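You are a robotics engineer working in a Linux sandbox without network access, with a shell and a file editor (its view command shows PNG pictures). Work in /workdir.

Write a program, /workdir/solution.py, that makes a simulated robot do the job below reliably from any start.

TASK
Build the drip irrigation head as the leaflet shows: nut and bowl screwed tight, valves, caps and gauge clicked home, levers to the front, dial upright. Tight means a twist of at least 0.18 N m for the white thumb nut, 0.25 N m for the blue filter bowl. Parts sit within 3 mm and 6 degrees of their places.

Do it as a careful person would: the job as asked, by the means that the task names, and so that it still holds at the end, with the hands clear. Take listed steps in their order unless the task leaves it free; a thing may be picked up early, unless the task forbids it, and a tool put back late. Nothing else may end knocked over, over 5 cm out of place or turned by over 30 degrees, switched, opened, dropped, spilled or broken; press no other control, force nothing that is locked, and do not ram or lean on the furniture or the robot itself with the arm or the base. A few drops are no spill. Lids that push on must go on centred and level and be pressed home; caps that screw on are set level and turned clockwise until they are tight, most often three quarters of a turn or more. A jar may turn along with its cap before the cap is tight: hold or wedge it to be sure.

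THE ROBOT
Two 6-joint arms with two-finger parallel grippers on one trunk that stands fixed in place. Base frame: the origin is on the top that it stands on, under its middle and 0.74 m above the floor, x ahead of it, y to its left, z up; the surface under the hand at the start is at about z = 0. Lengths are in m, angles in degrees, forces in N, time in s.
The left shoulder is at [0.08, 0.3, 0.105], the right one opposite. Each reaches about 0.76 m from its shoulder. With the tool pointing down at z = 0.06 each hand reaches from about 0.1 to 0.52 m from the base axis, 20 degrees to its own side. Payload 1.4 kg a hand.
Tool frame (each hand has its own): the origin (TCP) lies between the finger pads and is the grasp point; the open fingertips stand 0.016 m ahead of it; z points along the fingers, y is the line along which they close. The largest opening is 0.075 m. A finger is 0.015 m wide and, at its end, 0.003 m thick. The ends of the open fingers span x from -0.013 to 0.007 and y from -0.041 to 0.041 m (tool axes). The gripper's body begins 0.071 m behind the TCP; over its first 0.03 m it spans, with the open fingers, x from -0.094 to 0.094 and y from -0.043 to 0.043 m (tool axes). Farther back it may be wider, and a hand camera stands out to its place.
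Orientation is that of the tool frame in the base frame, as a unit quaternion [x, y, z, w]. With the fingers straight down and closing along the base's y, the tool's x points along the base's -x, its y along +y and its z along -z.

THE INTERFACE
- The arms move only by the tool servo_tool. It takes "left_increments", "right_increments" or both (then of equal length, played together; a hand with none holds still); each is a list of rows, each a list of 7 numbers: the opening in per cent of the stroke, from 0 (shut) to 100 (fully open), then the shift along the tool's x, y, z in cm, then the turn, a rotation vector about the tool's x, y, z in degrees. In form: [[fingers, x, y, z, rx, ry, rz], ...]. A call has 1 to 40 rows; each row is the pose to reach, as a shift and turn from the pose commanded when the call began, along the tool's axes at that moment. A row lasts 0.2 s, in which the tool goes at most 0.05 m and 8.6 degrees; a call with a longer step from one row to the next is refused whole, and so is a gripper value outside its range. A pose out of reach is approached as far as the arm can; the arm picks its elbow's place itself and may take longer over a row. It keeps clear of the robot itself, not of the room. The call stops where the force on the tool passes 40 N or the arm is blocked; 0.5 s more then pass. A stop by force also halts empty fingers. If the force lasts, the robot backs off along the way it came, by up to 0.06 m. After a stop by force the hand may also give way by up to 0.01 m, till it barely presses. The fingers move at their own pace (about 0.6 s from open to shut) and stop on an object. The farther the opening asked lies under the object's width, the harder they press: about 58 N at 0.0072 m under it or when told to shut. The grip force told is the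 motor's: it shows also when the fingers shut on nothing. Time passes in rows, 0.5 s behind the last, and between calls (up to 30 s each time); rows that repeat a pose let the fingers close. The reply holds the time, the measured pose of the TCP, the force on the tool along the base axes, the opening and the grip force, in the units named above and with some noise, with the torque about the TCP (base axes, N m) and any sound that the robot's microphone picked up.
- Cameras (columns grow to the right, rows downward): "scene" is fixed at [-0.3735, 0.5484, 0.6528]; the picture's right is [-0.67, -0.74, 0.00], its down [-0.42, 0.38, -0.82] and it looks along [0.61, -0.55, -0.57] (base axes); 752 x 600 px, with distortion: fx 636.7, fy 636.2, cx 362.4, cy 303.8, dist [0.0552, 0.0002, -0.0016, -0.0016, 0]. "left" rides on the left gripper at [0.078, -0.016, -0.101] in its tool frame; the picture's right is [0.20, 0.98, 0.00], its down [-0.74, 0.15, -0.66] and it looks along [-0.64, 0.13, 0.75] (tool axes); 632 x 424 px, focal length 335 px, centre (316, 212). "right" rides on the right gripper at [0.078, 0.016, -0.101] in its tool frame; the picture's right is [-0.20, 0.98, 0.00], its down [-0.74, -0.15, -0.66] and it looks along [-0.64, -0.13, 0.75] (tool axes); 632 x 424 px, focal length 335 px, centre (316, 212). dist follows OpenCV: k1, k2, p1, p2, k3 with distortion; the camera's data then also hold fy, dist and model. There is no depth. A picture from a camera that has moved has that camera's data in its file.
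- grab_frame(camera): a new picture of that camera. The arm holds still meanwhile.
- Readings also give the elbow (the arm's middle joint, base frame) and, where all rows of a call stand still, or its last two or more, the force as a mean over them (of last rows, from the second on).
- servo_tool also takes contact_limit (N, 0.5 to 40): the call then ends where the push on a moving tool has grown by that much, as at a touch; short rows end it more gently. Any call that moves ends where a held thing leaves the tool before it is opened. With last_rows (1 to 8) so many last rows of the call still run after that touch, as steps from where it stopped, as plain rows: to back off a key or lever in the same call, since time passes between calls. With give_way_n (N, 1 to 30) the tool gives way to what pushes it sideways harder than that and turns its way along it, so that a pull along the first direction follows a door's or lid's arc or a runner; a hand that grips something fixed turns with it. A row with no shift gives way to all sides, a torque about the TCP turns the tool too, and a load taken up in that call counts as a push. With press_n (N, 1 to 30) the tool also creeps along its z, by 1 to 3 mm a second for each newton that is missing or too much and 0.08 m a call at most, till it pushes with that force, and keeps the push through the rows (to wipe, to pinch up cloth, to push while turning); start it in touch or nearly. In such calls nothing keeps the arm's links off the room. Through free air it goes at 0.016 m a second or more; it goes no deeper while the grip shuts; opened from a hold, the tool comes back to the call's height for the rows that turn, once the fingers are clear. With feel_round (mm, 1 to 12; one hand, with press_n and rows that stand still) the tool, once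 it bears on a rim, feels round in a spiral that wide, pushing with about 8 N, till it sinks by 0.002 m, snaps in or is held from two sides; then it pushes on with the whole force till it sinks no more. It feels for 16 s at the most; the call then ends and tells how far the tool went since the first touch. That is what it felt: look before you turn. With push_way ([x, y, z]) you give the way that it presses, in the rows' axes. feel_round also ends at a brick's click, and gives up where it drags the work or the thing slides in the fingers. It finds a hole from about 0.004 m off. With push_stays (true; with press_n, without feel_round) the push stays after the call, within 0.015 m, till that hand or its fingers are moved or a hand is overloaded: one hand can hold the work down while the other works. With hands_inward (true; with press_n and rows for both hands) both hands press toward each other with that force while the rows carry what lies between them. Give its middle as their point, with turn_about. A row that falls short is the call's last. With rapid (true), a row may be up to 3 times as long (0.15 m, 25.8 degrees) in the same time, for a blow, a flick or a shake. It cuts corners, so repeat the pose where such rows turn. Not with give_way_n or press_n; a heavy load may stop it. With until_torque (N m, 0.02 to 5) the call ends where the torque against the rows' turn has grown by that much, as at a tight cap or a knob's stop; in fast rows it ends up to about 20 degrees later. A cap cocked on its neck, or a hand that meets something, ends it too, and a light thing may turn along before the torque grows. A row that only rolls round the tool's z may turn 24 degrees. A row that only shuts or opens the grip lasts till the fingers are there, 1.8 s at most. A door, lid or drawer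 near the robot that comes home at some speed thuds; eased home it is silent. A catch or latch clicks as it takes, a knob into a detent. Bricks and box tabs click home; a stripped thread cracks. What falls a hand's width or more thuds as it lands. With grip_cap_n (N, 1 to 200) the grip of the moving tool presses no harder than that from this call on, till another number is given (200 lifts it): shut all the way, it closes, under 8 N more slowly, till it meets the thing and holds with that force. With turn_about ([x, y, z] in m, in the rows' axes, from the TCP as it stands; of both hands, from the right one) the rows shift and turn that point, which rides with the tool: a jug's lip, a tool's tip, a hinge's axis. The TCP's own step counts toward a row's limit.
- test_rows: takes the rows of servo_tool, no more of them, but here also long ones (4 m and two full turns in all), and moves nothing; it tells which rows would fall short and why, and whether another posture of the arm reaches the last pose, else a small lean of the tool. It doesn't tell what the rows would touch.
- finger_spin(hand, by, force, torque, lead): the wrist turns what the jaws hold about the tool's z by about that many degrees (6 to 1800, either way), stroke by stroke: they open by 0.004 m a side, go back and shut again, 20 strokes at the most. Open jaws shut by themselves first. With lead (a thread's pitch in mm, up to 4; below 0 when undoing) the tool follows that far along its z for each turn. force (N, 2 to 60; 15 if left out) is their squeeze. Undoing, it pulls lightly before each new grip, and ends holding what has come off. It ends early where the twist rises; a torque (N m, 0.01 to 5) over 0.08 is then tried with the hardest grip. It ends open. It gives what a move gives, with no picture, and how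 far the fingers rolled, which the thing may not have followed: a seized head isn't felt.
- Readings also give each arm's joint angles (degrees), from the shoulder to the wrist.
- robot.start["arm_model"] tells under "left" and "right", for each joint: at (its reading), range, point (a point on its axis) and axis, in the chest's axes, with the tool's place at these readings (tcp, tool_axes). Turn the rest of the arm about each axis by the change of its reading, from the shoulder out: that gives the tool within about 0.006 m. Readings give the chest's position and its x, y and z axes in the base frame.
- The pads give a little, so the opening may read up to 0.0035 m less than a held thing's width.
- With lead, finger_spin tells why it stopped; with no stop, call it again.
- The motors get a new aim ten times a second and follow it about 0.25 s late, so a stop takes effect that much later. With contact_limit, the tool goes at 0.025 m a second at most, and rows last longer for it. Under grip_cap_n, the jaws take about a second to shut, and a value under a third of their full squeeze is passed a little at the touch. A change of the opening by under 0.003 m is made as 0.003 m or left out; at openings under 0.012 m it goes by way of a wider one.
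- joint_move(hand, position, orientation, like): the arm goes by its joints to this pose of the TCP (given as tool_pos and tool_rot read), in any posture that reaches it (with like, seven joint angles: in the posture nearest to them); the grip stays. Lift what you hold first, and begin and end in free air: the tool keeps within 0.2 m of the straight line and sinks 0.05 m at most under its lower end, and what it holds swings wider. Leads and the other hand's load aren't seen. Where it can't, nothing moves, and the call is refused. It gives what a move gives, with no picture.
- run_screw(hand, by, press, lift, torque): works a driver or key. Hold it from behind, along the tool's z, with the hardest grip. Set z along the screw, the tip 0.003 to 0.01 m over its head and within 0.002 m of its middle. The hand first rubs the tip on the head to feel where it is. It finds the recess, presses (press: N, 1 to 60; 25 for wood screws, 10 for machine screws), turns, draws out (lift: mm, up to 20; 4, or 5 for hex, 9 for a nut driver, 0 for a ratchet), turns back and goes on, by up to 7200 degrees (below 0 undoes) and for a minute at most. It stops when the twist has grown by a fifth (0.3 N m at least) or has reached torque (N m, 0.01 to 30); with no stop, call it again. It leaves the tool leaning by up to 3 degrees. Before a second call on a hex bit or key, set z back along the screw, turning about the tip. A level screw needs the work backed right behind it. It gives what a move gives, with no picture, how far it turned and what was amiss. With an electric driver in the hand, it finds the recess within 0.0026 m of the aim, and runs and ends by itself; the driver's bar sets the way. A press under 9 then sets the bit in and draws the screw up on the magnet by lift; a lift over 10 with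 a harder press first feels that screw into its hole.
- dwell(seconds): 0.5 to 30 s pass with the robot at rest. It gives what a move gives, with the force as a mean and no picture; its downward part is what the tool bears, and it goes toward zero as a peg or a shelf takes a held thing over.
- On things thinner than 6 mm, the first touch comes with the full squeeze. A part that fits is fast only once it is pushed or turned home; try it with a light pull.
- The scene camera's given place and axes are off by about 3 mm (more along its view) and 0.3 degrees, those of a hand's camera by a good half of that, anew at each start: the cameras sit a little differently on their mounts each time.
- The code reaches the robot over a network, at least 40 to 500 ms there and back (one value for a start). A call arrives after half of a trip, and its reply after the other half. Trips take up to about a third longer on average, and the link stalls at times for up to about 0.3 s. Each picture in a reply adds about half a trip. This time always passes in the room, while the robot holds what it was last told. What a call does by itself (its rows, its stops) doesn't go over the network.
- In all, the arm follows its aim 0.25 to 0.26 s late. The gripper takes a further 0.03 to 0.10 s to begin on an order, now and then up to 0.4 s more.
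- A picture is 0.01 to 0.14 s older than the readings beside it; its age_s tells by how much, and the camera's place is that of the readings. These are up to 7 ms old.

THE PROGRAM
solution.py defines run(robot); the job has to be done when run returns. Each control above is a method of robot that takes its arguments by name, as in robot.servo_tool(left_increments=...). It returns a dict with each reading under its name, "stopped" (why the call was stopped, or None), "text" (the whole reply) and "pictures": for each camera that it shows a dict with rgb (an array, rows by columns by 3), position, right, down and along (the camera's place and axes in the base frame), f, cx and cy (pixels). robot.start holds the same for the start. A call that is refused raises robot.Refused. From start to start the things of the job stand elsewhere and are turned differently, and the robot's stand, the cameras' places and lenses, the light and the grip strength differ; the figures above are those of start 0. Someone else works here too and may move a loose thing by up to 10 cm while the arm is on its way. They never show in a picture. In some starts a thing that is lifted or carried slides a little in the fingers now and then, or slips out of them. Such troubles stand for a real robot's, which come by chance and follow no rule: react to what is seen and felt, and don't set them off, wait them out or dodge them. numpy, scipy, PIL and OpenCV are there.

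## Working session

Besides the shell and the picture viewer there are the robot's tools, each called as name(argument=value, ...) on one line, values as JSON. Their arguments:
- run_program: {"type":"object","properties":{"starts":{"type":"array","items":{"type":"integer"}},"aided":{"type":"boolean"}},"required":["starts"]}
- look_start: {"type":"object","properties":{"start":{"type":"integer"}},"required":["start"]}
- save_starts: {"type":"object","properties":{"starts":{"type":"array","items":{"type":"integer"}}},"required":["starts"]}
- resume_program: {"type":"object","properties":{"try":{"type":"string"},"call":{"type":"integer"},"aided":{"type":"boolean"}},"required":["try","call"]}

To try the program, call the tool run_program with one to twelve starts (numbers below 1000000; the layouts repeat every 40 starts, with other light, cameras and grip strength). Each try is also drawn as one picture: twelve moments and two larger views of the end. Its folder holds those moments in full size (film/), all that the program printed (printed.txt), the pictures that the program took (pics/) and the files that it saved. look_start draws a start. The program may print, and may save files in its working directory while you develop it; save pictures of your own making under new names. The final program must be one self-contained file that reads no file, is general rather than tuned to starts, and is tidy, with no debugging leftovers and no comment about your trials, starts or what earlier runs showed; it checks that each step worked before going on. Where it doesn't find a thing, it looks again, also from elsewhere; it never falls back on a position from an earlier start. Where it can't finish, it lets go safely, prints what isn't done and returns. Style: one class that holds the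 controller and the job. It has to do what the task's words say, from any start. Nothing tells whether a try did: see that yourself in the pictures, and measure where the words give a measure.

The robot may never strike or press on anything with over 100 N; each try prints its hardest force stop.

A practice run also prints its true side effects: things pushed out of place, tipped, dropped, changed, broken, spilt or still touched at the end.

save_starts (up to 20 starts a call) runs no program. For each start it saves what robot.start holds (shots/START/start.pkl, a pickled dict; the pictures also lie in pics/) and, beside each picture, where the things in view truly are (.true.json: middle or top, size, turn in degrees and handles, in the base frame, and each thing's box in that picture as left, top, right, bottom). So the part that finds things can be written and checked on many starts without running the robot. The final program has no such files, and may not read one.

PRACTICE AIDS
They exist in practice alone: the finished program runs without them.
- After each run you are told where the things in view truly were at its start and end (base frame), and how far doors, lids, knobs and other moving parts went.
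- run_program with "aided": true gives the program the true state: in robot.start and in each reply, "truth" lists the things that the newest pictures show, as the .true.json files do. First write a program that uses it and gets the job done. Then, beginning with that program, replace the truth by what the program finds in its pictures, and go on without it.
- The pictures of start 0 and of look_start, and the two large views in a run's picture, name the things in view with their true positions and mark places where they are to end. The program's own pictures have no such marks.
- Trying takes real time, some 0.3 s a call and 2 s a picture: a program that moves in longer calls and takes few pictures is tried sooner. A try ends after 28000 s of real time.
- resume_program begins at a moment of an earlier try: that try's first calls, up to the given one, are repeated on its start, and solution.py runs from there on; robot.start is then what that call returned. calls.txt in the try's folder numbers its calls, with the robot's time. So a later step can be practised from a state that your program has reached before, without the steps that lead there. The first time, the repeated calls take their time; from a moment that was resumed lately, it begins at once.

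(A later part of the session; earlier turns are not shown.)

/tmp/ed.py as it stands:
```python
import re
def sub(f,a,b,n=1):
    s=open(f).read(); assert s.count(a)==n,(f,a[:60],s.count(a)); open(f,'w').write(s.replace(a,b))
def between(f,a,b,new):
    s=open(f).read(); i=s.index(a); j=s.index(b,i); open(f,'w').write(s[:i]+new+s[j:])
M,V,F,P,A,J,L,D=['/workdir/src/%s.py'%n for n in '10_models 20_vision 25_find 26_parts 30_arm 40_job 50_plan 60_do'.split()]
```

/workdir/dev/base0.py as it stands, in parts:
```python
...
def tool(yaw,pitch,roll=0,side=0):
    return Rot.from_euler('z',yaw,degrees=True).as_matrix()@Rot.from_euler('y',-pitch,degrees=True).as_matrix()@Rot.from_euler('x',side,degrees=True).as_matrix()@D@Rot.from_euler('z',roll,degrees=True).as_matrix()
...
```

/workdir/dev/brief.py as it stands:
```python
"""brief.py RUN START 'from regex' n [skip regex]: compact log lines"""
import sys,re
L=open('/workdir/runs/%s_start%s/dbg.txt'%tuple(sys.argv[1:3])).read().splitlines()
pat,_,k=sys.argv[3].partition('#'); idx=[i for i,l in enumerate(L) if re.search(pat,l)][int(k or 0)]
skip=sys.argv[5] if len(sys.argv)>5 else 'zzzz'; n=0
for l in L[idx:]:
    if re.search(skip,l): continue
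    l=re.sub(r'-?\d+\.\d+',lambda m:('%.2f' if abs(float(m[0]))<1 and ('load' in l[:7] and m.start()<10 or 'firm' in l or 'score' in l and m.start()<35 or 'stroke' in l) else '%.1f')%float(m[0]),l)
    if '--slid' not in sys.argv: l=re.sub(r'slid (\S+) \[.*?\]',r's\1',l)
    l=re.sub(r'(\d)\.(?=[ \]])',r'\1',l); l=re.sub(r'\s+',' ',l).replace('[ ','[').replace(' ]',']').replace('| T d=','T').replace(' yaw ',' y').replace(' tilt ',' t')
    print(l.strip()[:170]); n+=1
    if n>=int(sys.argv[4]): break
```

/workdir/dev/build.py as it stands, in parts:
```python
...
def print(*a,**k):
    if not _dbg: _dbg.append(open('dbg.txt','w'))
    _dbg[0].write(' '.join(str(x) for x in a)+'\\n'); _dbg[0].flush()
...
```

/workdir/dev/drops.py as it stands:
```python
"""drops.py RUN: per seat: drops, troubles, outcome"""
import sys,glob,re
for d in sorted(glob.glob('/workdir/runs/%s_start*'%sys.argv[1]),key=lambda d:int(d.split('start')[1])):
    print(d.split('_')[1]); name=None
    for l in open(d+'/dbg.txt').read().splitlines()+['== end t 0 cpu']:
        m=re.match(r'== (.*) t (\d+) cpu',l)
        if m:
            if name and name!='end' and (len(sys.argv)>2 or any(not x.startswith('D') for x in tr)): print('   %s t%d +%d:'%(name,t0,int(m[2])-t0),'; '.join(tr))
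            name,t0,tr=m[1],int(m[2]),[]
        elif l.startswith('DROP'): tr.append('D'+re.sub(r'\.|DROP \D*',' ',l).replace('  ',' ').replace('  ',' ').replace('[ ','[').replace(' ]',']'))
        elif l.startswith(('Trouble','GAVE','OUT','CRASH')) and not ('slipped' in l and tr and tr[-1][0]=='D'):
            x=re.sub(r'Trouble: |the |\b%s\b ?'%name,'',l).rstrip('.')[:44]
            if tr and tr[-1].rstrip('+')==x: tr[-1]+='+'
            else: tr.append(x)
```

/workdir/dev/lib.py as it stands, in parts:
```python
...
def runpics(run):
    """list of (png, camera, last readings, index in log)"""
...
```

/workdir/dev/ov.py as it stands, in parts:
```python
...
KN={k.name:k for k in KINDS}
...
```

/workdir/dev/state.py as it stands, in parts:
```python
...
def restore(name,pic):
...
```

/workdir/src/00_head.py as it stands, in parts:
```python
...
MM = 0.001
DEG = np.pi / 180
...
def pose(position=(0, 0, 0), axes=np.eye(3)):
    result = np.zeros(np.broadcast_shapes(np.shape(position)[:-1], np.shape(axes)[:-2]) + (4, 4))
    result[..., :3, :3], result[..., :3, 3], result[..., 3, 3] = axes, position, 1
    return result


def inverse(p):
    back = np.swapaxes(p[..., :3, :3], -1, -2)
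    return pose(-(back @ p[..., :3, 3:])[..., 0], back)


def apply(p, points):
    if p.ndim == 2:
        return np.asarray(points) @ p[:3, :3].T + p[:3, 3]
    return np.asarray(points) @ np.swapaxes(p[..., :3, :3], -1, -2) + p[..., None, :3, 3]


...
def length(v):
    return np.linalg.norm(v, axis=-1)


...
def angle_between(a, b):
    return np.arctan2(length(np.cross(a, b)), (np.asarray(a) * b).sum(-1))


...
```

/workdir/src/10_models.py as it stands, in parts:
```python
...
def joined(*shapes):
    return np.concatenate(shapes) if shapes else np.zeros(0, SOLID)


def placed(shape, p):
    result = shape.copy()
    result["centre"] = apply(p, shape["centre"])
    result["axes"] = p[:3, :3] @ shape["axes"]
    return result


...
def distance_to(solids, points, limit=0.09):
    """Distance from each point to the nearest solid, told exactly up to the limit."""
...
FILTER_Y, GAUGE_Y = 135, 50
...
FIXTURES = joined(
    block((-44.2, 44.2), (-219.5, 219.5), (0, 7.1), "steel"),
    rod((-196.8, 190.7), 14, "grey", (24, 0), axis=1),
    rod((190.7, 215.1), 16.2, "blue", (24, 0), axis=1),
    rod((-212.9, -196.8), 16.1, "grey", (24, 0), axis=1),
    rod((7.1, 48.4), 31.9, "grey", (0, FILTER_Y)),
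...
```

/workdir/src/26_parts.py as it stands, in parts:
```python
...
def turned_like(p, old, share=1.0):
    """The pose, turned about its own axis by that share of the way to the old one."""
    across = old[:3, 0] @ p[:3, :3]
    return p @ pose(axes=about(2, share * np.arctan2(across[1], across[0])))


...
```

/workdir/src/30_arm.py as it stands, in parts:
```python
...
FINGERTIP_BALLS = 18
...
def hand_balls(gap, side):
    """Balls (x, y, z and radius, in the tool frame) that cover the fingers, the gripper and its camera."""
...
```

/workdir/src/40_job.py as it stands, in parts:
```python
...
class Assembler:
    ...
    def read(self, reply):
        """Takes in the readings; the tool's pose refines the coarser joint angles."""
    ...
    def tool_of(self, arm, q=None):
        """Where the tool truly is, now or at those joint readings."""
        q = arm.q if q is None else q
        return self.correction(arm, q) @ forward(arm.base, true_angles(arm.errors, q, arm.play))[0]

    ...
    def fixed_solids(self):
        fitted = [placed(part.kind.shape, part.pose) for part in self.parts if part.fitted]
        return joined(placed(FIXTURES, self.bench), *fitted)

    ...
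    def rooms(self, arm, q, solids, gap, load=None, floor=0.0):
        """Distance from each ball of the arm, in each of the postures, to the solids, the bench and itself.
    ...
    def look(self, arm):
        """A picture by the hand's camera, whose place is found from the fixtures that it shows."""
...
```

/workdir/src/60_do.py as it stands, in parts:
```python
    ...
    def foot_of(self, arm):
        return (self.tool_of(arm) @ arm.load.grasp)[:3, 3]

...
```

```bash
cd /workdir && cp v/final_040.py solution.py; python3 dev/drops.py 042; python3 dev/brief.py 042 337 '== gauge' 70 | grep -v "look " | cut -c1-150 | head -60
```

```text
start298
   pack t166 +60: is not where it was seen
   gauge t866 +262: did not click home+
   head t1471 +-1471: OUT OF TIME
start331
   pack t270 +96: is not where it was seen+
   head t1442 +-1442: OUT OF TIME
start335
   bowl t597 +210: slipped out of fingers
start337
   gauge t1003 +234: does not sit still in fingers
   head t1460 +-1460: OUT OF TIME
== gauge t 1003 cpu 42 wall 1268
seen gauge q 2.6 turn_known False T[2 1 1] y158 t180 z 0
plan left 22.2 lean 45 change [1.1 0.7 5.7 -0.7 0.2 -0.1]
at grasp [0.7 -0.1 -0 -0.3 0.4 -0.5] 1.6
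load 0.43 2.1 [0.4 -0.8 -0.2 -0.1 -1.5 0.1] s0.6 T[-0 -1 0] y82 t177 z 17
to spare [174.5 -12.1 43.8] lean 43
down [0.5 -1.6 -0.1 -0.5 -0.2 -0.1] 2.3 T[2 -3 1] y83 t179 z 0
seen gauge q 4.6 turn_known False T[0 0 -1] y83 t180 z 0
plan left 15.9 lean 35 change [-18.1 1.2 1.1 -2.9 -1.1 0.0]
at grasp [0.4 -0.2 -0.1 -0.2 -0.5 -0.4] 1.9
load 0.71 3.0 [-1.0 -0.4 -0.2 0.2 3.0 0.1] s0.7 T[0 0 -1] y-122 t91 z 9
load 0.84 2.4 [0.8 -0.1 1.3 0.6 -1.4 0.5] s0.8 T[-0 -0 0] y82 t177 z 26
load 0.69 3.0 [-1.1 -0.4 -0.1 0.1 3.0 0.1] s0.7 T[0 -0 -0] y-122 t92 z 15
Trouble: the gauge does not sit still in the fingers.
load 0.84 2.4 [0.9 -0.0 1.3 0.6 -1.4 0.5] s0.8 T[-0 -0 -0] y82 t176 z 29
load 0.60 2.7 [-0.8 -0.4 -0.4 0.3 2.6 0.2] s0.6 T[1 -0 -0] y-93 t93 z 10
to spare [278.7 462.6 23.6] lean 58
down [2.5 0.8 -0.9 0.6 -0.6 -0.5] 2.4 T[4 -0 0] y-88 t87 z -11
seen gauge q 3.0 turn_known False T[0 0 0] y-89 t90 z -10
plan left 13.6 lean 33 change [-9.1 -0.5 2.9 4.3 -6.3 -0.1]
at grasp [-2.1 -0.0 0.1 -0.5 -0.5 1.1] -0.9
load 0.48 1.3 [-1.0 0.2 0.1 -0.2 -0.5 0.3] s0.5 T[-1 -2 0] y-147 t2 z 26
to spare [394.5 -17.6 8] lean 60
load 0.62 1.1 [-0.6 -0.0 -0.5 0.0 -0.3 -0.1] s0.7 T[-0 -1 0] y-146 t1 z 25
over rim 22 [-1.3 1.7 16.7 0.2 0.1 0.1]
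sunk 0 [-1.6 -2.3 11.1 -1.0 0.1 -0.4] 7.2 T[1 -1 13] y-146 t0 z 21
sunk 3 [-2.1 -2.2 10.2 -1.3 0.2 -0.4] 10.1 T[1 -1 13] y-146 t1 z 21
sunk 8 [-3.3 -1.9 8.6 -1.4 0.3 -0.5] 14.5 T[1 -1 13] y-146 t1 z 21
load 0.67 0.9 [-0.6 -0.0 -0.4 0.0 0.1 -0.1] s0.7 T[0 0 -0] y-146 t1 z 25
over rim 22 [0 -0.3 17.3 -0.1 -0.6 0.2]
sunk 0 [-0.4 0.2 0.3 0.3 -0.2 -0.1] 0.8 T[-0 -0 1] y-146 t1 z 8
down [-0.4 0.2 0.3 0.3 -0.2 -0.1] 1.6 T[-0 -0 1] y-146 t1 z 8
seen gauge q 3.5 turn_known True T[0 0 -0] y-146 t0 z 8
plan left 2.2 lean 5 change [-1.3 7.6 5.1 -4.9 -1.4 11.6]
at grasp [1.7 -1.6 0.9 -1.1 -0.4 0.1] 1.9
load 0.82 1.5 [0.3 -0.2 0.5 -0.4 0.6 0.1] s0.8 T[-0 -1 0] y-90 t2 z 66
to final [264.7 77.7 46] lean 6
load 0.84 1.5 [0.4 -0.2 0.5 -0.4 0.7 0.1] s0.8 T[0 0 0] y-90 t2 z 62
over rim 58 [0.2 0.1 17.9 -1.4 -1.0 -0.1]
sunk 0 [-0.9 1.0 -0.4 0.3 0.6 0.1] 4.2 T[0 -0 -1] y-90 t0 z 45
! 1230.3 None snap [1 0.2 19]
pushed 20 [1 0.2 19] [263.4 78.8 43.0] T[1 -1 1] y-90 t0 z 44
== cap t 1237 cpu 71 wall 1496
seen cap q 3.5 turn_known True T[-0 -1 -0] y-115 t0 z 0
plan left 2.4 lean 10 change [-5.0 -4.3 0.5 -0.1 0.4 -0.5]
at grasp [-0.9 0.2 -0.5 0.0 0.1 -0.1] 0.2
load 0.99 1.4 [0.6 -0.4 0.6 0 -0.1 0] s1.0 T[-0 -0 -1] y-100 t1 z 180
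to final [264.9 162.7 158] lean 10
load 0.96 1.4 [0.6 -0.4 0.7 0.0 -0.1 0] s1.0 T[-0 -1 -1] y-100 t4 z 174
over rim 167 [0.2 0.2 17.4 -2.2 -3.0 -0.2]
sunk 0 [-0.7 0.1 -1.3 -0.0 0.3 0.3] 1.8 T[-0 -0 -2] y-100 t0 z 156
! 1275.7 None snap [1 -1.1 15.7]
pushed 20 [1 -1.1 15.7] [263.6 163 154.2] T[1 -0 1] y-100 t0 z 155
== red valve t 1283 cpu 73 wall 1551
seen red valve q 3.0 turn_known True T[0 1 -0] y-90 t0 z 8
plan right 1.1 lean 5 change [1.9 4.8 3.2 0.4 -1.5 0.4]
at grasp [-0.1 -0.5 0.9 -0.0 -0.7 0.1] 0.3
load 0.60 2.8 [1.1 1.6 -0.0 -1.1 0.6 1.2] s0.6 T[1 -0 -1] y-90 t2 z 31
load 0.63 2.6 [1.4 1.4 0.0 -0.9 0.8 0.1] s0.6 T[1 0 -1] y-88 t1 z 72
to final [264.5 7.7 46] lean 6
```

```bash
cd /workdir && python3 dev/brief.py 042 298 '== gauge' 90 | grep -v "look " | cut -c1-150 | sed -n '/to final/,/== cap/p'; grep -h "pushed" runs/042_start298/dbg.txt | cut -c1-60
```

```text
to final [265.2 278.5 46] lean 14
load 0.76 2.0 [-0.3 1.1 0.1 -0.2 -0.3 0.0] s0.8 T[0 -1 1] y-90 t2 z 62
over rim 58 [-0.1 -0.3 15.5 0.0 -1.9 -0.3]
sunk 0 [0.8 -0.4 4.6 0.2 -0.1 -0.4] 8.6 T[-0 0 5] y-90 t1 z 51
! 1026.9 stopped in row 3 (left hand): the force on the tool passed its limit at 41 N (the readings are from after the stop); the commanded pose is no
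pushed 40 [-0.2 -1.5 5.2] [265.2 279.5 47.8] T[0 -1 1] y-92 t1 z 48
Trouble: the gauge did not click home.
load 0.79 2.0 [-0.1 1.1 -0.1 -0.1 0 0.0] s0.8 T[-0 -1 1] y-90 t0 z 72
to final [265.2 278.5 46] lean 15
load 0.77 1.9 [-0.2 1.0 0.1 -0.1 -0.0 0.0] s0.8 T[0 -1 1] y-90 t2 z 60
over rim 58 [-0.2 0.2 14.0 -0.0 -2.1 -0.1]
sunk 0 [0.3 -0.4 5.2 -0.1 -0.2 -0.0] 8.3 T[-0 0 6] y-90 t0 z 52
! 1057.3 stopped in row 2 (left hand): the force on the tool passed its limit at 42 N (the readings are from after the stop); the commanded pose is no
pushed 44 [-0.7 -0.4 4.2] [264.8 279.2 46] T[0 -0 1] y-92 t2 z 46
Trouble: the gauge did not click home.
load 0.86 2.0 [0.2 1.0 -0.3 -0.2 0.2 0.0] s0.9 T[1 1 -0] y-25 t56 z 2
to spare [143.8 588.5 5.2] lean 42
down [0.5 -0.4 -0.3 -0.1 -0.3 -0.1] 1.8 T[2 2 -0] y-26 t57 z -20
seen gauge q 4.2 turn_known True T[2 -0 0] y-23 t57 z -19
plan left 2.6 lean 52 change [-2.0 -2.4 3.5 4.1 -0.8 0.7]
at grasp [0.8 -1.7 0.7 0.3 -0.0 -0.4] -0.5
load 0.83 2.3 [0.9 1.0 -0.2 -0.0 -0.1 -0.0] s0.8 T[0 -0 0] y-90 t1 z 73
to final [265.2 278.5 46] lean 5
load 0.84 2.3 [1 1.0 -0.2 -0.1 -0.0 -0.0] s0.8 T[-0 0 0] y-89 t3 z 58
over rim 58 [0.0 -0.2 13.7 -1.4 -1.7 1.1]
sunk 0 [0.3 -0.0 -0.6 0.0 -0.4 0.2] 3.5 T[-0 0 0] y-90 t1 z 45
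! 1120.8 None snap [0.6 0.4 17.7]
pushed 20 [0.6 0.4 17.7] [265.6 277.4 42.7] T[-0 1 1] y-90 t1 z 44
== cap t 1128 cpu 39 wall 1532
to final [265.2 363.5 158] lean 10
load 0.99 1.7 [0.2 0.8 0.3 -0.0 -0.1 0.0] s1.0 T[-0 0 0] y-76 t4 z 172
over rim 167 [0.3 -0.2 14.6 1.1 -3.6 0.5]
sunk 0 [-0.2 -1.4 0.5 -0.4 -0.3 -0.4] 0.0 T[-0 1 0] y-77 t1 z 158
! 1163.5 None snap [-0.4 -0.6 22.4]
pushed 28 [-0.4 -0.6 22.4] [264.6 362.6 152.4] T[1 1 3] y-77 t1 z 155
== red valve t 1171 cpu 40 wall 1585
seen red valve q 2.7 turn_known True T[0 0 -1] y-90 t0 z 8
plan left 2.1 lean 9 change [-0.2 -2.2 0.5 -3.4 -4.2 -1.2]
at grasp [-2.1 2.5 1.3 0.2 0.4 -0.2] -2.3
load 0.66 3.3 [2.2 0.2 -0.8 0.7 0.9 0.2] s0.7 T[1 0 -0] y-90 t2 z 40
load 0.64 2.9 [2.3 0.4 -0.7 0.4 1.0 -0.5] s0.7 T[1 1 -0] y-91 t1 z 70
to final [265.2 208.5 46] lean 11
load 0.64 2.7 [2.3 0.7 -0.6 0.1 1.0 -0.1] s0.6 T[1 0 -1] y-90 t3 z 58
over rim 58 [0.7 -0.3 13.9 -0.2 -1.9 0.2]
sunk 0 [1.6 -0.5 11.3 -0.2 -1.6 -0.6] 14.8 T[2 -1 11] y-92 t3 z 56
sunk 3 [1.4 -0.3 10.8 -0.4 -1.7 -0.5] 17.7 T[2 -0 11] y-92 t3 z 56
sunk 8 [1.4 -0.2 10.3 -0.4 -1.7 -0.5] 21.7 T[2 -0 11] y-91 t3 z 56
load 0.64 2.7 [2.3 0.8 -0.6 -0.1 0.9 0.0] s0.6 T[1 0 -0] y-91 t4 z 58
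over rim 58 [0.2 -0.1 13.6 -1.0 -1.9 0.2]
sunk 0 [3.4 -1.2 11.3 -0.9 -2.1 -0.1] 12.5 T[4 -0 11] y-91 t4 z 56
sunk 3 [3.2 -1.1 11.0 -0.9 -2.1 -0.1] 15.8 T[4 -0 11] y-91 t4 z 56
  pushed 40 [-0.2 -1.5  5.2] [265.22 279.5   47.76] | T d=[ 
  pushed 44 [-0.7 -0.4  4.2] [264.75 279.21  46.  ] | T d=[ 
  pushed 20 [ 0.6  0.4 17.7] [265.57 277.42  42.7 ] | T d=[-
  pushed 28 [-0.4 -0.6 22.4] [264.55 362.55 152.38] | T d=[1
  pushed 24 [-0.3 -0.7 21.6] [263.7  209.29  42.38] | T d=[2
  pushed 24 [-0.4 -0.3 22.8] [265.09 156.91  43.04] | T d=[ 
  pushed 28 [-2.  -2.3 21.3] [261.64 100.99  37.22] | T d=[3
  pushed 32 [-0.4 -1.1 23.3] [265.25  54.37  40.93] | T d=[ 
  pushed 20 [ 0.7 -0.7 21. ] [265.06 208.83  99.97] | T d=[ 
```

```bash
cd /workdir && sed -n 1,75p src/30_arm.py | cut -c1-125; cd dev; cat > jam.py <<'E'
from state import *
run=sys.argv[1]; t0,t1=map(float,sys.argv[2].split('-'))
pics,L=runpics('/workdir/runs/'+run)
f=[p for p in pics if p[2]['t']<=t0][-1][0]; pic=int(os.path.basename(f).split('_')[0]); A,arm,v=restore(run,pic); print(pic)
for n,k,r in L:
    if n=='servo_tool' and t0<=r.get('t',0)<=t1:
        A.read(r); T=A.tool_of(arm); rooms=A.rooms(arm,arm.q,A.fixed_solids(),arm.gap)[0]; j=np.argsort(rooms)[:3]
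        hb=hand_balls(arm.gap,arm.side)
        print(r['t'],'F',r[arm.name+'_ft_force'],'T',r[arm.name+'_wrist_torque'],'foot',(apply(inverse(A.bench),A.foot_of(arm))/MM).round(1),'z',T[:3,2].round(2),'y',T[:3,1].round(2),[(int(i),round(rooms[i]/MM,1),(hb[i]/MM).round(0).tolist() if i<len(hb) else '') for i in j[:2]])
E
OMP_NUM_THREADS=1 python3 jam.py 042_start298 1008-1030;  OMP_NUM_THREADS=1 python3 jam.py 042_start298 1110-1122
```

```text
# ---------------------------------------------------------------- the arms

JOINT_AXES = (2, 1, 1, 1, 0, 2)
LINKS = np.array([[20, 0, 0], [0, 0, 264], [-60, 0, 245], [0, 0, 74], [0, 0, 0], [44, 0, 166.3]]) * MM
LOWEST = np.array([-120, -80, 14, -87, -85, -117]) * DEG
HIGHEST = np.array([120, 110, 172, 87, 85, 117]) * DEG
EASY_RANGE = np.array([[-116, -42, 35, -83, -81, -113], [116, 106, 168, 83, 81, 113]]) * DEG
STIFFNESS = np.array([80, 80, 80, 10, 10, 10.0])
FRICTION = np.array([0.35, 0.9, 0.85, 0.65, 0.6, 0.55]) * DEG
RUN_UP = np.array([0.6, 1.0, 1.0, 1.0, 0.8, 0.8]) * DEG
BACKLASH = 0.15 * DEG
FLEX = 0.3 * MM
STROKE = 0.075
PADS = np.array([0, 0, 8]) * MM
TIPS = np.array([0, 0, 13.3]) * MM
FINGERTIP_BALLS = 18
GUARD_ROOM = 0.013
SLANT = 0.3
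SPINS = np.arange(0, 360, 15) * DEG
SEEK = np.vstack([np.zeros((2, 3)), 0.002 * heading(np.arange(5) * 144 * DEG)])
UNITS = np.r_[[MM] * 3, [DEG] * 3]  # dev

# How far the truth may lie from the readings: the joints' zeros, sag, play and scale, then the places of
# the arm's foot and of its camera. What they leave unexplained changes from posture to posture.
ERROR_SPREAD = np.r_[np.array([1.2, 1.5, 1.5, 2.5, 2.5, 3]) * DEG, np.array([0.01, 0.1, 0.1, 0.4, 0.4, 0.4]) * DEG,
                     np.full(6, 0.15 * DEG), np.full(6, 0.002), np.array([8, 8, 4]) * MM, np.array([0.7, 0.7, 1]) * DEG,
                     np.full(3, 1.7 * MM), np.full(3, 0.2 * DEG)]
UNEXPLAINED = spread([0.5 * MM] * 3, [0.12 * DEG] * 3)


def forward(base, q):
    """Tool poses for the joint angles, with a point on each joint's axis and its direction."""
    point, axes, points, ways = np.broadcast_to(base, q.shape[:-1] + (3,)), np.eye(3), [], []
    for joint, axis in enumerate(JOINT_AXES):
        axes = axes @ about(axis, q[..., joint])
        points.append(point)
        ways.append(axes[..., axis])
        point = point + axes @ LINKS[joint]
    return pose(point, axes), np.stack(points, -2), np.stack(ways, -2)


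def backward(base, tool):
    """Joint angles for tool poses, elbow up. A pose out of reach gives a stretched arm."""
    axes = tool[..., :3, :3]
    wrist = tool[..., :3, 3] - axes @ LINKS[5] - base
    yaw = np.arctan2(wrist[..., 1], wrist[..., 0])
    local = about(2, -yaw) @ axes
    pitch = np.arctan2(local[..., 0, 2], local[..., 2, 2]) % (2 * np.pi)
    out = length(wrist[..., :2]) - LINKS[0, 0] - LINKS[3, 2] * np.sin(pitch)
    up = wrist[..., 2] - LINKS[3, 2] * np.cos(pitch)
    upper, fore = length(LINKS[1:3])
    bend = np.arccos(np.clip((out ** 2 + up ** 2 - upper ** 2 - fore ** 2) / (2 * upper * fore), -1, 1))
    shoulder = np.arctan2(out, up) - np.arctan2(fore * np.sin(bend), upper + fore * np.cos(bend))
    elbow = bend - np.arctan2(LINKS[2, 0], LINKS[2, 2])
    return np.stack([yaw, shoulder, elbow, pitch - shoulder - elbow, -np.arcsin(np.clip(local[..., 1, 2], -1, 1)),
                     np.arctan2(local[..., 1, 0], local[..., 1, 1])], -1)


def jacobian(base, q, pivot=None):
    """Twist about the pivot, or about the tool, that a turn of each joint makes."""
    tool, points, ways = forward(base, q)
    pivot = tool[..., :3, 3] if pivot is None else pivot
    return np.swapaxes(np.concatenate([np.cross(ways, pivot[..., None, :] - points), ways], -1), -1, -2)


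def raised(q, angle):
    """The posture with the shoulder turned up by that angle, and no joint near the end of its range."""
    return np.clip(q - angle * np.eye(6)[1], *EASY_RANGE)


def parked_posture(arm, swing=55 * DEG):
    return np.array([swing * arm.side, -20 * DEG, 100 * DEG, 70 * DEG, 0, 0])

472
1008.2 F [0.0, 0.7, -0.6] T [0.01, -0.05, 0.0] foot [ 1.4 50.5 62.3] z [-0.02  0.24 -0.97] y [-0.97 -0.25 -0.04] [(30, np.float64(13.9), [-48.0, -34.0, -52.0, 12.0]), (46, np.float64(16.4), [-95.0, -12.0, -68.0, 10.0])]
1009.5 F [0.3, 0.8, 0.7] T [0.04, -0.07, 0.02] foot [ 1.1 49.9 62.1] z [-0.02  0.24 -0.97] y [-0.97 -0.25 -0.04] [(30, np.float64(14.4), [-48.0, -34.0, -52.0, 12.0]), (46, np.float64(16.4), [-95.0, -12.0, -68.0, 10.0])]
1011.2 F [-0.1, 0.8, 0.0] T [0.03, -0.05, 0.0] foot [ 0.8 48.8 62. ] z [-0.02  0.24 -0.97] y [-0.97 -0.24 -0.04] [(30, np.float64(15.1), [-48.0, -34.0, -52.0, 12.0]), (46, np.float64(16.4), [-95.0, -12.0, -68.0, 10.0])]
1012.4 F [-0.1, 0.4, -0.5] T [0.07, -0.08, 0.04] foot [ 0.6 49.  61.9] z [-0.03  0.24 -0.97] y [-0.97 -0.24 -0.04] [(30, np.float64(14.9), [-48.0, -34.0, -52.0, 12.0]), (45, np.float64(16.3), [-95.0, -36.0, -68.0, 10.0])]
1013.7 F [-0.4, -0.2, 1.0] T [0.05, 0.01, 0.04] foot [ 1.  49.  61.3] z [-0.03  0.24 -0.97] y [-0.97 -0.24 -0.03] [(30, np.float64(14.8), [-48.0, -34.0, -52.0, 12.0]), (46, np.float64(15.6), [-95.0, -12.0, -68.0, 10.0])]
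1015.5 F [0.0, -3.3, 9.6] T [0.87, -0.02, -0.06] foot [ 2.  48.9 50.4] z [-0.05  0.24 -0.97] y [-0.97 -0.24 -0.01] [(46, np.float64(5.3), [-95.0, -12.0, -68.0, 10.0]), (45, np.float64(8.6), [-95.0, -36.0, -68.0, 10.0])]
1016.8 F [-1.1, -4.1, 17.6] T [1.16, -0.17, 0.05] foot [ 1.9 49.  49.9] z [-0.05  0.24 -0.97] y [-0.97 -0.24 -0.01] [(46, np.float64(4.8), [-95.0, -12.0, -68.0, 10.0]), (45, np.float64(8.3), [-95.0, -36.0, -68.0, 10.0])]
1018.0 F [-1.3, -4.9, 19.8] T [1.18, -0.09, -0.06] foot [ 1.5 49.2 48.8] z [-0.05  0.25 -0.97] y [-0.97 -0.23 -0.01] [(46, np.float64(3.8), [-95.0, -12.0, -68.0, 10.0]), (45, np.float64(7.7), [-95.0, -36.0, -68.0, 10.0])]
1019.3 F [-0.9, -6.3, 21.9] T [1.57, -0.13, -0.05] foot [ 0.7 49.4 47.6] z [-0.06  0.25 -0.97] y [-0.97 -0.23 -0.  ] [(46, np.float64(2.8), [-95.0, -12.0, -68.0, 10.0]), (45, np.float64(6.9), [-95.0, -36.0, -68.0, 10.0])]
1020.5 F [-0.9, -6.9, 25.6] T [1.55, -0.13, -0.09] foot [-0.7 49.6 45.8] z [-0.06  0.25 -0.97] y [-0.97 -0.23  0.  ] [(46, np.float64(1.6), [-95.0, -12.0, -68.0, 10.0]), (45, np.float64(5.4), [-95.0, -36.0, -68.0, 10.0])]
1021.8 F [-2.9, -7.5, 27.3] T [1.75, -0.2, -0.05] foot [-0.8 49.8 45.6] z [-0.06  0.25 -0.97] y [-0.97 -0.23  0.  ] [(46, np.float64(1.4), [-95.0, -12.0, -68.0, 10.0]), (45, np.float64(5.4), [-95.0, -36.0, -68.0, 10.0])]
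1023.0 F [-2.8, -8.0, 29.8] T [1.87, -0.27, -0.05] foot [-1.3 50.7 44.4] z [-0.06  0.25 -0.97] y [-0.97 -0.22  0.01] [(46, np.float64(0.7), [-95.0, -12.0, -68.0, 10.0]), (45, np.float64(5.0), [-95.0, -36.0, -68.0, 10.0])]
1024.4 F [-1.5, -8.6, 34.0] T [1.97, -0.12, -0.14] foot [-1.3 50.7 44.4] z [-0.06  0.25 -0.97] y [-0.97 -0.22  0.01] [(46, np.float64(0.6), [-95.0, -12.0, -68.0, 10.0]), (45, np.float64(4.9), [-95.0, -36.0, -68.0, 10.0])]
1025.6 F [-1.9, -9.3, 35.3] T [2.24, -0.29, -0.11] foot [-1.3 50.6 43.9] z [-0.06  0.25 -0.97] y [-0.97 -0.22  0.01] [(46, np.float64(0.3), [-95.0, -12.0, -68.0, 10.0]), (45, np.float64(4.8), [-95.0, -36.0, -68.0, 10.0])]
1026.9 F [-0.2, -1.5, 5.2] T [0.56, 0.09, -0.1] foot [ 1.2 50.2 47.6] z [-0.04  0.26 -0.96] y [-0.98 -0.21 -0.01] [(46, np.float64(3.8), [-95.0, -12.0, -68.0, 10.0]), (45, np.float64(8.5), [-95.0, -36.0, -68.0, 10.0])]
1028.2 F [-4.0, -7.8, 11.8] T [1.52, -0.33, -0.01] foot [ 1.6 49.4 47.5] z [-0.04  0.26 -0.97] y [-0.98 -0.21 -0.01] [(46, np.float64(3.6), [-95.0, -12.0, -68.0, 10.0]), (45, np.float64(8.5), [-95.0, -36.0, -68.0, 10.0])]
1030.0 F [-0.3, -1.0, -3.1] T [0.06, -0.03, -0.05] foot [-2.  49.6 61.8] z [-0.06  0.24 -0.97] y [-0.97 -0.25 -0.  ] [(30, np.float64(14.4), [-48.0, -34.0, -52.0, 12.0]), (46, np.float64(16.1), [-95.0, -12.0, -68.0, 10.0])]
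534
1110.5 F [-0.8, 0.0, -0.4] T [0.09, 0.0, 0.03] foot [-1.4 49.4 59.6] z [ 0.    0.06 -1.  ] y [0.96 0.27 0.02] [(59, np.float64(32.0), ''), (1, np.float64(32.9), [-5.0, 25.0, 12.0, 2.0])]
1111.8 F [-1.0, -0.3, 0.9] T [0.06, 0.04, 0.04] foot [-0.6 48.9 59.5] z [ 0.01  0.06 -1.  ] y [0.96 0.27 0.02] [(59, np.float64(32.0), ''), (1, np.float64(33.1), [-5.0, 25.0, 12.0, 2.0])]
1113.5 F [-0.5, 0.5, 0.7] T [0.03, 0.06, -0.01] foot [ 0.5 48.4 59.3] z [ 0.01  0.06 -1.  ] y [0.96 0.27 0.02] [(59, np.float64(32.0), ''), (0, np.float64(32.6), [-5.0, -25.0, 12.0, 2.0])]
1114.8 F [0.5, 1.0, -0.4] T [0.05, -0.03, 0.05] foot [-0.3 48.5 59.3] z [ 0.01  0.06 -1.  ] y [0.96 0.27 0.02] [(59, np.float64(32.0), ''), (0, np.float64(33.0), [-5.0, -25.0, 12.0, 2.0])]
1116.8 F [0.5, 0.0, 3.1] T [-0.03, 0.08, 0.05] foot [-0.1 48.5 45.2] z [-0.02  0.08 -1.  ] y [0.97 0.25 0.01] [(1, np.float64(20.5), [-5.0, 25.0, 12.0, 2.0]), (3, np.float64(20.5), [0.0, 25.0, 12.0, 2.0])]
1118.2 F [0.7, -0.2, 10.2] T [0.05, 0.17, 0.07] foot [-0.  48.2 44.3] z [-0.02  0.08 -1.  ] y [0.97 0.25 0.  ] [(3, np.float64(19.7), [0.0, 25.0, 12.0, 2.0]), (1, np.float64(19.7), [-5.0, 25.0, 12.0, 2.0])]
1119.5 F [1.7, -0.3, 14.2] T [0.01, 0.14, -0.02] foot [-0.3 47.5 43.7] z [-0.02  0.08 -1.  ] y [0.97 0.24 0.  ] [(3, np.float64(19.0), [0.0, 25.0, 12.0, 2.0]), (1, np.float64(19.1), [-5.0, 25.0, 12.0, 2.0])]
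1120.8 F [0.6, 0.4, 17.7] T [-0.01, 0.39, 0.09] foot [-0.1 47.4 42.5] z [-0.02  0.08 -1.  ] y [0.97 0.24 0.  ] [(3, np.float64(18.1), [0.0, 25.0, 12.0, 2.0]), (1, np.float64(18.3), [-5.0, 25.0, 12.0, 2.0])]
```

```bash
cd /workdir && sed -n '/^def hand_balls/,/^def link_balls/p' src/30_arm.py; cd dev; cat > pushroom.py <<'E'
from ov import *
rows=[]
for run in sorted(glob.glob('/workdir/runs/03[0-46]_start*')+glob.glob('/workdir/runs/042_start*')+glob.glob('/workdir/runs/04[3-9]_start*')):
    if not os.path.exists(run+'/log.pkl'): continue
    L=pickle.load(open(run+'/log.pkl','rb')); look=None; best=None
    def flush():
        global best
        if best: rows.append(best)
        best=None
    for n,k,r in L:
        if n=='note:look':
            flush(); look=k if k['load'] else None
        elif n=='servo_tool' and look is not None and 't' in r and look['arm']+'_increments' in k:
            a=look['arm']; F=np.array(r[a+'_ft_force']); T=np.array(r[a+'_wrist_torque'])
            kind=KN[look['load'][0]]
            if F[2]>12 and (best is None or F[2]>best['F'][2]):
                P=look['tool']@look['load'][1]; loc=apply(inverse(look['bench']),P[:3,3])
                if abs(loc[0])>0.01: continue
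                z={'gauge':44,'cap':155,'head':100}.get(kind.name,44 if kind.lever else None)
                if z is None: continue
                tgt=turned_like(pose(P[:3,3]*[1,1,0]+z*MM*Z),P); tool=tgt@inverse(look['load'][1])
                solids=joined(placed(FIXTURES,look['bench']),*[placed(KN[x].shape,p) for x,p,ft in look['parts'] if ft])
                hb=hand_balls(look['gap'],1 if a=='left' else -1); room=distance_to(solids,apply(tool,hb[:,:3]))-hb[:,3]; j=FINGERTIP_BALLS+room[FINGERTIP_BALLS:].argmin()
                best=dict(run=os.path.basename(run),t=r['t'],kind=kind.name,F=F,T=T,room=room[j]/MM,ball=(hb[j]/MM).round(0),tip=room[:FINGERTIP_BALLS].min()/MM,lean=angle_between(tool[:3,2],-Z)/DEG,snap=False)
            if best is not None and 'snap' in str(r.get('heard')): best['snap']=True
    flush()
rows.sort(key=lambda r:r['room']); print(len(rows))
for r in rows[:int(sys.argv[1])]: print(r['run'],int(r['t']),r['kind'],'room %.1f'%r['room'],r['ball'],'lean %.0f F %.0f arm %.0f'%(r['lean'],r['F'][2],length(r['T'][:2])/r['F'][2]*1000),r['snap'])
print('big lever:')
for r in rows[int(sys.argv[1]):]:
    if length(r['T'][:2])/r['F'][2]>0.04: print(r['run'],int(r['t']),r['kind'],'room %.1f'%r['room'],r['ball'],'tip %.0f lean %.0f F %.0f arm %.0f'%(r['tip'],r['lean'],r['F'][2],length(r['T'][:2])/r['F'][2]*1000),r['snap'])
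E
OMP_NUM_THREADS=1 python3 pushroom.py 28 | head -60
```

```text
def hand_balls(gap, side):
    """Balls (x, y, z and radius, in the tool frame) that cover the fingers, the gripper and its camera."""
    finger = [(x, y, z, r) for z, y, r, xs in ((12.5, 1.5, 1.5, (-5, 0, 5.5)), (5, 2, 2.5, (-10, -3, 4.5)),
                                              (-4, 3, 3.5, (-17, -7, 3.5)), (-18, 4.5, 5, (-26, -12, 2)),
                                              (-34, 7.5, 8, (-36, -18, -1)), (-52, 11, 11.5, (-48, -26, -4)))
              for x in xs]
    balls = [(x, sign * (y + gap / 2 / MM), z, r) for x, y, z, r in finger for sign in (-1, 1)]
    balls += [(x, y, -82, 16) for x in (-79, -47, -14) for y in (-28, 0, 28)]
    balls += [(-95, y, -68, 10) for y in (-36, -12, 12, 36)]
    balls += [(-44, 0, z, 36) for z in (-110, -140)]
    balls += [(80, -16 * side, -104, 21), (48, -11 * side, -108, 12), (20, -6 * side, -108, 12)]
    return np.array(balls) * MM


def link_balls(points):
493
042_start298 1025 gauge room -2.0 [-95. -12. -68.  10.] lean 14 F 35 arm 64 False
042_start298 1055 gauge room -1.6 [-95. -12. -68.  10.] lean 15 F 36 arm 62 False
032_start137 1012 gauge room 3.2 [-95.  36. -68.  10.] lean 16 F 13 arm 88 False
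032_start137 1034 gauge room 3.2 [-95.  36. -68.  10.] lean 16 F 39 arm 57 False
032_start137 1061 gauge room 3.8 [-95.  36. -68.  10.] lean 16 F 37 arm 55 False
032_start158 918 gauge room 8.2 [ -4.  34. -52.  12.] lean 12 F 16 arm 27 True
033_start198 1068 gauge room 8.5 [ -4.  34. -52.  12.] lean 4 F 18 arm 34 True
034_start278 908 gauge room 9.0 [ -4.  34. -52.  12.] lean 12 F 14 arm 6 False
030_start84 1012 gauge room 9.3 [-26. -34. -52.  12.] lean 3 F 22 arm 14 True
033_start182 1789 head room 9.4 [-26.  17. -18.   5.] lean 2 F 27 arm 6 True
030_start90 1838 head room 9.9 [-26.  17. -18.   5.] lean 2 F 22 arm 2 True
030_start97 1490 head room 10.0 [-26.  17. -18.   5.] lean 1 F 18 arm 5 True
034_start241 1363 head room 10.2 [-26. -17. -18.   5.] lean 1 F 20 arm 9 True
034_start278 929 gauge room 10.5 [ -4.  34. -52.  12.] lean 12 F 24 arm 13 True
030_start97 1012 gauge room 10.5 [-48.  34. -52.  12.] lean 26 F 24 arm 8 True
030_start90 1669 head room 10.5 [-26.  17. -18.   5.] lean 1 F 18 arm 1 True
032_start158 1329 head room 10.7 [-26.  17. -18.   5.] lean 1 F 18 arm 7 True
030_start107 1189 green valve room 10.9 [-26.  15. -18.   5.] lean 1 F 22 arm 15 True
032_start124 1130 gauge room 11.2 [-26. -34. -52.  12.] lean 4 F 25 arm 12 True
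034_start256 971 gauge room 11.5 [ -4.  34. -52.  12.] lean 0 F 22 arm 10 True
030_start107 1328 head room 11.7 [-26.  17. -18.   5.] lean 1 F 22 arm 10 True
032_start137 1580 head room 11.8 [-26. -17. -18.   5.] lean 0 F 17 arm 4 True
033_start182 1653 head room 11.8 [-26. -17. -18.   5.] lean 2 F 23 arm 3 True
032_start142 1311 head room 11.9 [-26. -17. -18.   5.] lean 1 F 23 arm 6 True
032_start143 1151 head room 12.0 [-26. -17. -18.   5.] lean 1 F 19 arm 5 True
034_start247 1392 head room 12.1 [-26.  17. -18.   5.] lean 1 F 25 arm 5 True
032_start122 1420 head room 12.3 [-26. -17. -18.   5.] lean 1 F 16 arm 3 True
033_start222 1431 head room 12.3 [-26.  17. -18.   5.] lean 1 F 23 arm 3 True
big lever:
030_start95 1752 head room 23.2 [-26. -17. -18.   5.] tip 24 lean 1 F 20 arm 48 False
030_start95 1642 head room 24.5 [-26.  17. -18.   5.] tip 27 lean 1 F 25 arm 53 False
```

```bash
cd /workdir/dev; cat >> jam.py <<'E'
        top=apply(A.bench,np.array([[0,FILTER_Y,167]])*MM); print('      nipple top in tool',(apply(inverse(T),top)/MM).round(1))
E
OMP_NUM_THREADS=1 python3 jam.py 032_start137 1006-1016 | sed 's/np.float64//g' | cut -c1-220; OMP_NUM_THREADS=1 python3 jam.py 032_start137 1020-1026 | sed 's/np.float64//g' | cut -c1-220;  OMP_NUM_THREADS=1 python3 jam.py 042_start298 1013-1017 | grep nipple; OMP_NUM_THREADS=1 python3 jam.py 042_start298 1042-1048 | sed 's/np.float64//g' | cut -c1-120
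```

```text
503
1006.7 F [0.5, 0.5, 0.5] T [0.06, 0.02, 0.03] foot [-0.1 50.5 64.7] z [ 0.15  0.21 -0.97] y [-0.87  0.49 -0.03] [(31, (10.2), [-48.0, 34.0, -52.0, 12.0]), (25, (13.8), [-36.0, 31.0, -34.0, 8.0])]
      nipple top in tool [[-88.2  38.7 -38.4]]
1007.9 F [-0.7, 0.9, -0.2] T [0.03, -0.01, 0.03] foot [-0.1 50.6 64.1] z [ 0.15  0.21 -0.97] y [-0.87  0.49 -0.03] [(31, (9.8), [-48.0, 34.0, -52.0, 12.0]), (25, (13.8), [-36.0, 31.0, -34.0, 8.0])]
      nipple top in tool [[-88.3  38.8 -38.9]]
1009.9 F [2.1, -5.1, 7.6] T [0.99, 0.3, 0.03] foot [ 0.3 49.7 54.3] z [ 0.17  0.22 -0.96] y [-0.86  0.51 -0.04] [(31, (5.3), [-48.0, 34.0, -52.0, 12.0]), (48, (12.1), [-95.0, 36.0, -68.0, 10.0])]
      nipple top in tool [[-91.7  40.7 -47.3]]
1011.1 F [1.6, -5.3, 8.7] T [0.81, 0.2, 0.03] foot [ 0.  49.7 54. ] z [ 0.17  0.22 -0.96] y [-0.86  0.52 -0.04] [(31, (5.3), [-48.0, 34.0, -52.0, 12.0]), (48, (11.9), [-95.0, 36.0, -68.0, 10.0])]
      nipple top in tool [[-91.9  40.7 -47.5]]
1012.5 F [0.8, -3.1, 12.6] T [1.09, 0.21, 0.04] foot [-0.4 49.7 53.4] z [ 0.17  0.22 -0.96] y [-0.86  0.52 -0.03] [(31, (5.3), [-48.0, 34.0, -52.0, 12.0]), (48, (11.3), [-95.0, 36.0, -68.0, 10.0])]
      nipple top in tool [[-92.2  40.6 -48. ]]
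1014.1 F [-2.2, 3.3, -2.7] T [-0.03, -0.04, -0.06] foot [-0.1 46.1 67.9] z [ 0.15  0.22 -0.96] y [-0.87  0.5  -0.02] [(31, (16.2), [-48.0, 34.0, -52.0, 12.0]), (25, (18.6), [-36.0, 31.0, -34.0, 8.0])]
      nipple top in tool [[-91.3  42.7 -33.3]]
515
1020.2 F [0.2, -1.0, 1.1] T [0.03, -0.05, 0.06] foot [ 1.3 49.4 59.7] z [ 0.16  0.21 -0.97] y [-0.87  0.49 -0.03] [(31, (6.8), [-48.0, 34.0, -52.0, 12.0]), (25, (14.1), [-36.0, 31.0, -34.0, 8.0])]
      nipple top in tool [[-89.6  40.2 -43.5]]
1021.4 F [1.4, -0.2, 0.8] T [-0.01, -0.06, 0.04] foot [ 0.5 50.  59.6] z [ 0.15  0.21 -0.97] y [-0.87  0.49 -0.03] [(31, (6.7), [-48.0, 34.0, -52.0, 12.0]), (25, (13.9), [-36.0, 31.0, -34.0, 8.0])]
      nipple top in tool [[-89.5  39.6 -43.3]]
1022.6 F [0.3, -1.0, 1.0] T [-0.02, 0.01, 0.0] foot [ 0.1 49.8 59.6] z [ 0.15  0.21 -0.97] y [-0.87  0.49 -0.03] [(31, (7.0), [-48.0, 34.0, -52.0, 12.0]), (25, (14.3), [-36.0, 31.0, -34.0, 8.0])]
      nipple top in tool [[-89.9  39.5 -43.2]]
1024.6 F [1.3, -4.3, 9.6] T [0.72, 0.27, -0.03] foot [-0.6 49.8 53. ] z [ 0.15  0.23 -0.96] y [-0.87  0.5  -0.02] [(31, (5.9), [-48.0, 34.0, -52.0, 12.0]), (48, (11.3), [-95.0, 36.0, -68.0, 10.0])]
      nipple top in tool [[-92.9  40.4 -47.7]]
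1026.0 F [2.1, -5.0, 18.5] T [1.16, 0.3, -0.01] foot [-0.9 50.2 51.8] z [ 0.15  0.23 -0.96] y [-0.87  0.5  -0.02] [(31, (5.6), [-48.0, 34.0, -52.0, 12.0]), (48, (10.4), [-95.0, 36.0, -68.0, 10.0])]
      nipple top in tool [[-93.1  40.3 -48.6]]
      nipple top in tool [[-97.6 -23.5 -44. ]]
      nipple top in tool [[-101.9  -19.7  -53.9]]
      nipple top in tool [[-102.   -19.5  -54.4]]
499
1042.9 F [-0.2, 1.5, 0.7] T [0.1, 0.04, 0.04] foot [-0.2 50.1 60.1] z [-0.02  0.24 -0.97] y [-0.97 -0.24 -0.04] [(30, (1
      nipple top in tool [[-98.5 -23.6 -45. ]]
1045.0 F [0.2, -3.8, 9.0] T [0.76, -0.1, 0.06] foot [ 0.3 49.4 51.3] z [-0.06  0.24 -0.97] y [-0.97 -0.24 -0.  ] [(46, (
      nipple top in tool [[-102.2  -19.9  -53.3]]
1046.2 F [-0.5, -2.0, 14.4] T [0.81, -0.01, -0.06] foot [-0.1 49.9 50.1] z [-0.06  0.25 -0.97] y [-0.97 -0.24 -0.  ] [(4
      nipple top in tool [[-102.3  -19.8  -54.2]]
1047.5 F [0.6, -4.8, 19.3] T [1.21, -0.1, 0.02] foot [ 0.1 50.2 49.3] z [-0.05  0.25 -0.97] y [-0.97 -0.23 -0.01] [(46, 
      nipple top in tool [[-102.7  -19.4  -54.6]]
```

```bash
cd /workdir && python3 - <<'E'
exec(open('/tmp/ed.py').read())
sub(A,'''(-18, 4.5, 5, (-26, -12, 2)),
                                              (-34, 7.5, 8, (-36, -18, -1)), (-52, 11, 11.5, (-48, -26, -4)))''','''(-18, 4.5, 5, (-31, -14, 2)),
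                                              (-34, 7.5, 8, (-46, -31, -16, -1)), (-52, 11, 11.5, (-64, -44, -24, -4)))''')
E
cd dev; OMP_NUM_THREADS=1 python3 pushroom.py 16 | head -17;  for a in "032_start137 1009-1012" "032_start137 1022-1025" "042_start298 1013-1017" "042_start298 1044-1047"; do OMP_NUM_THREADS=1 python3 jam.py $a | grep -v nipple| sed 's/np.float64//g; s/z \[.*y \[[^]]*\]//' | cut -c1-200; done
```

```text
493
032_start137 1034 gauge room -9.7 [-64.  34. -52.  12.] lean 16 F 39 arm 57 False
032_start137 1012 gauge room -9.5 [-64.  34. -52.  12.] lean 16 F 13 arm 88 False
032_start137 1061 gauge room -9.0 [-64.  34. -52.  12.] lean 16 F 37 arm 55 False
042_start298 1025 gauge room -2.3 [-64. -34. -52.  12.] lean 14 F 35 arm 64 False
042_start298 1055 gauge room -2.3 [-64. -34. -52.  12.] lean 15 F 36 arm 62 False
030_start97 1012 gauge room -0.1 [-64.  34. -52.  12.] lean 26 F 24 arm 8 True
030_start97 1490 head room 5.3 [-31.  17. -18.   5.] lean 1 F 18 arm 5 True
034_start241 1363 head room 5.4 [-31. -17. -18.   5.] lean 1 F 20 arm 9 True
030_start90 1669 head room 5.7 [-31.  17. -18.   5.] lean 1 F 18 arm 1 True
032_start158 1329 head room 5.7 [-31.  17. -18.   5.] lean 1 F 18 arm 7 True
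033_start182 1789 head room 5.9 [-31.  17. -18.   5.] lean 2 F 27 arm 6 True
030_start90 1838 head room 6.0 [-31.  17. -18.   5.] lean 2 F 22 arm 2 True
030_start107 1328 head room 6.8 [-31.  17. -18.   5.] lean 1 F 22 arm 10 True
033_start182 1653 head room 7.0 [-31. -17. -18.   5.] lean 2 F 23 arm 3 True
032_start143 1151 head room 7.2 [-31. -17. -18.   5.] lean 1 F 19 arm 5 True
030_start107 1189 green valve room 7.3 [-31.  15. -18.   5.] lean 1 F 22 arm 15 True
503
1009.9 F [2.1, -5.1, 7.6] T [0.99, 0.3, 0.03] foot [ 0.3 49.7 54.3]  [(33, (-1.0), [-64.0, 34.0, -52.0, 12.0]), (25, (5.5), [-46.0, 31.0, -34.0, 8.0])]
1011.1 F [1.6, -5.3, 8.7] T [0.81, 0.2, 0.03] foot [ 0.  49.7 54. ]  [(33, (-1.2), [-64.0, 34.0, -52.0, 12.0]), (25, (5.6), [-46.0, 31.0, -34.0, 8.0])]
515
1022.6 F [0.3, -1.0, 1.0] T [-0.02, 0.01, 0.0] foot [-0.2 50.1 59.6]  [(33, (3.9), [-64.0, 34.0, -52.0, 12.0]), (25, (4.6), [-46.0, 31.0, -34.0, 8.0])]
1024.6 F [1.3, -4.3, 9.6] T [0.72, 0.27, -0.03] foot [-0.6 49.8 53. ]  [(33, (-1.7), [-64.0, 34.0, -52.0, 12.0]), (25, (6.3), [-46.0, 31.0, -34.0, 8.0])]
476
1013.7 F [-0.4, -0.2, 1.0] T [0.05, 0.01, 0.04] foot [ 0.1 50.5 61.5]  [(32, (4.7), [-64.0, -34.0, -52.0, 12.0]), (24, (12.6), [-46.0, -31.0, -34.0, 8.0])]
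1015.5 F [0.0, -3.3, 9.6] T [0.87, -0.02, -0.06] foot [ 0.7 50.2 50.6]  [(32, (-0.1), [-64.0, -34.0, -52.0, 12.0]), (50, (5.0), [-95.0, -12.0, -68.0, 10.0])]
1016.8 F [-1.1, -4.1, 17.6] T [1.16, -0.17, 0.05] foot [ 0.6 50.4 50.1]  [(32, (-0.2), [-64.0, -34.0, -52.0, 12.0]), (50, (4.5), [-95.0, -12.0, -68.0, 10.0])]
499
1045.0 F [0.2, -3.8, 9.0] T [0.76, -0.1, 0.06] foot [ 0.4 50.3 51.3]  [(32, (-0.6), [-64.0, -34.0, -52.0, 12.0]), (50, (5.3), [-95.0, -12.0, -68.0, 10.0])]
1046.2 F [-0.5, -2.0, 14.4] T [0.81, -0.01, -0.06] foot [-0.1 50.  50.1]  [(32, (-0.1), [-64.0, -34.0, -52.0, 12.0]), (50, (4.6), [-95.0, -12.0, -68.0, 10.0])]
```

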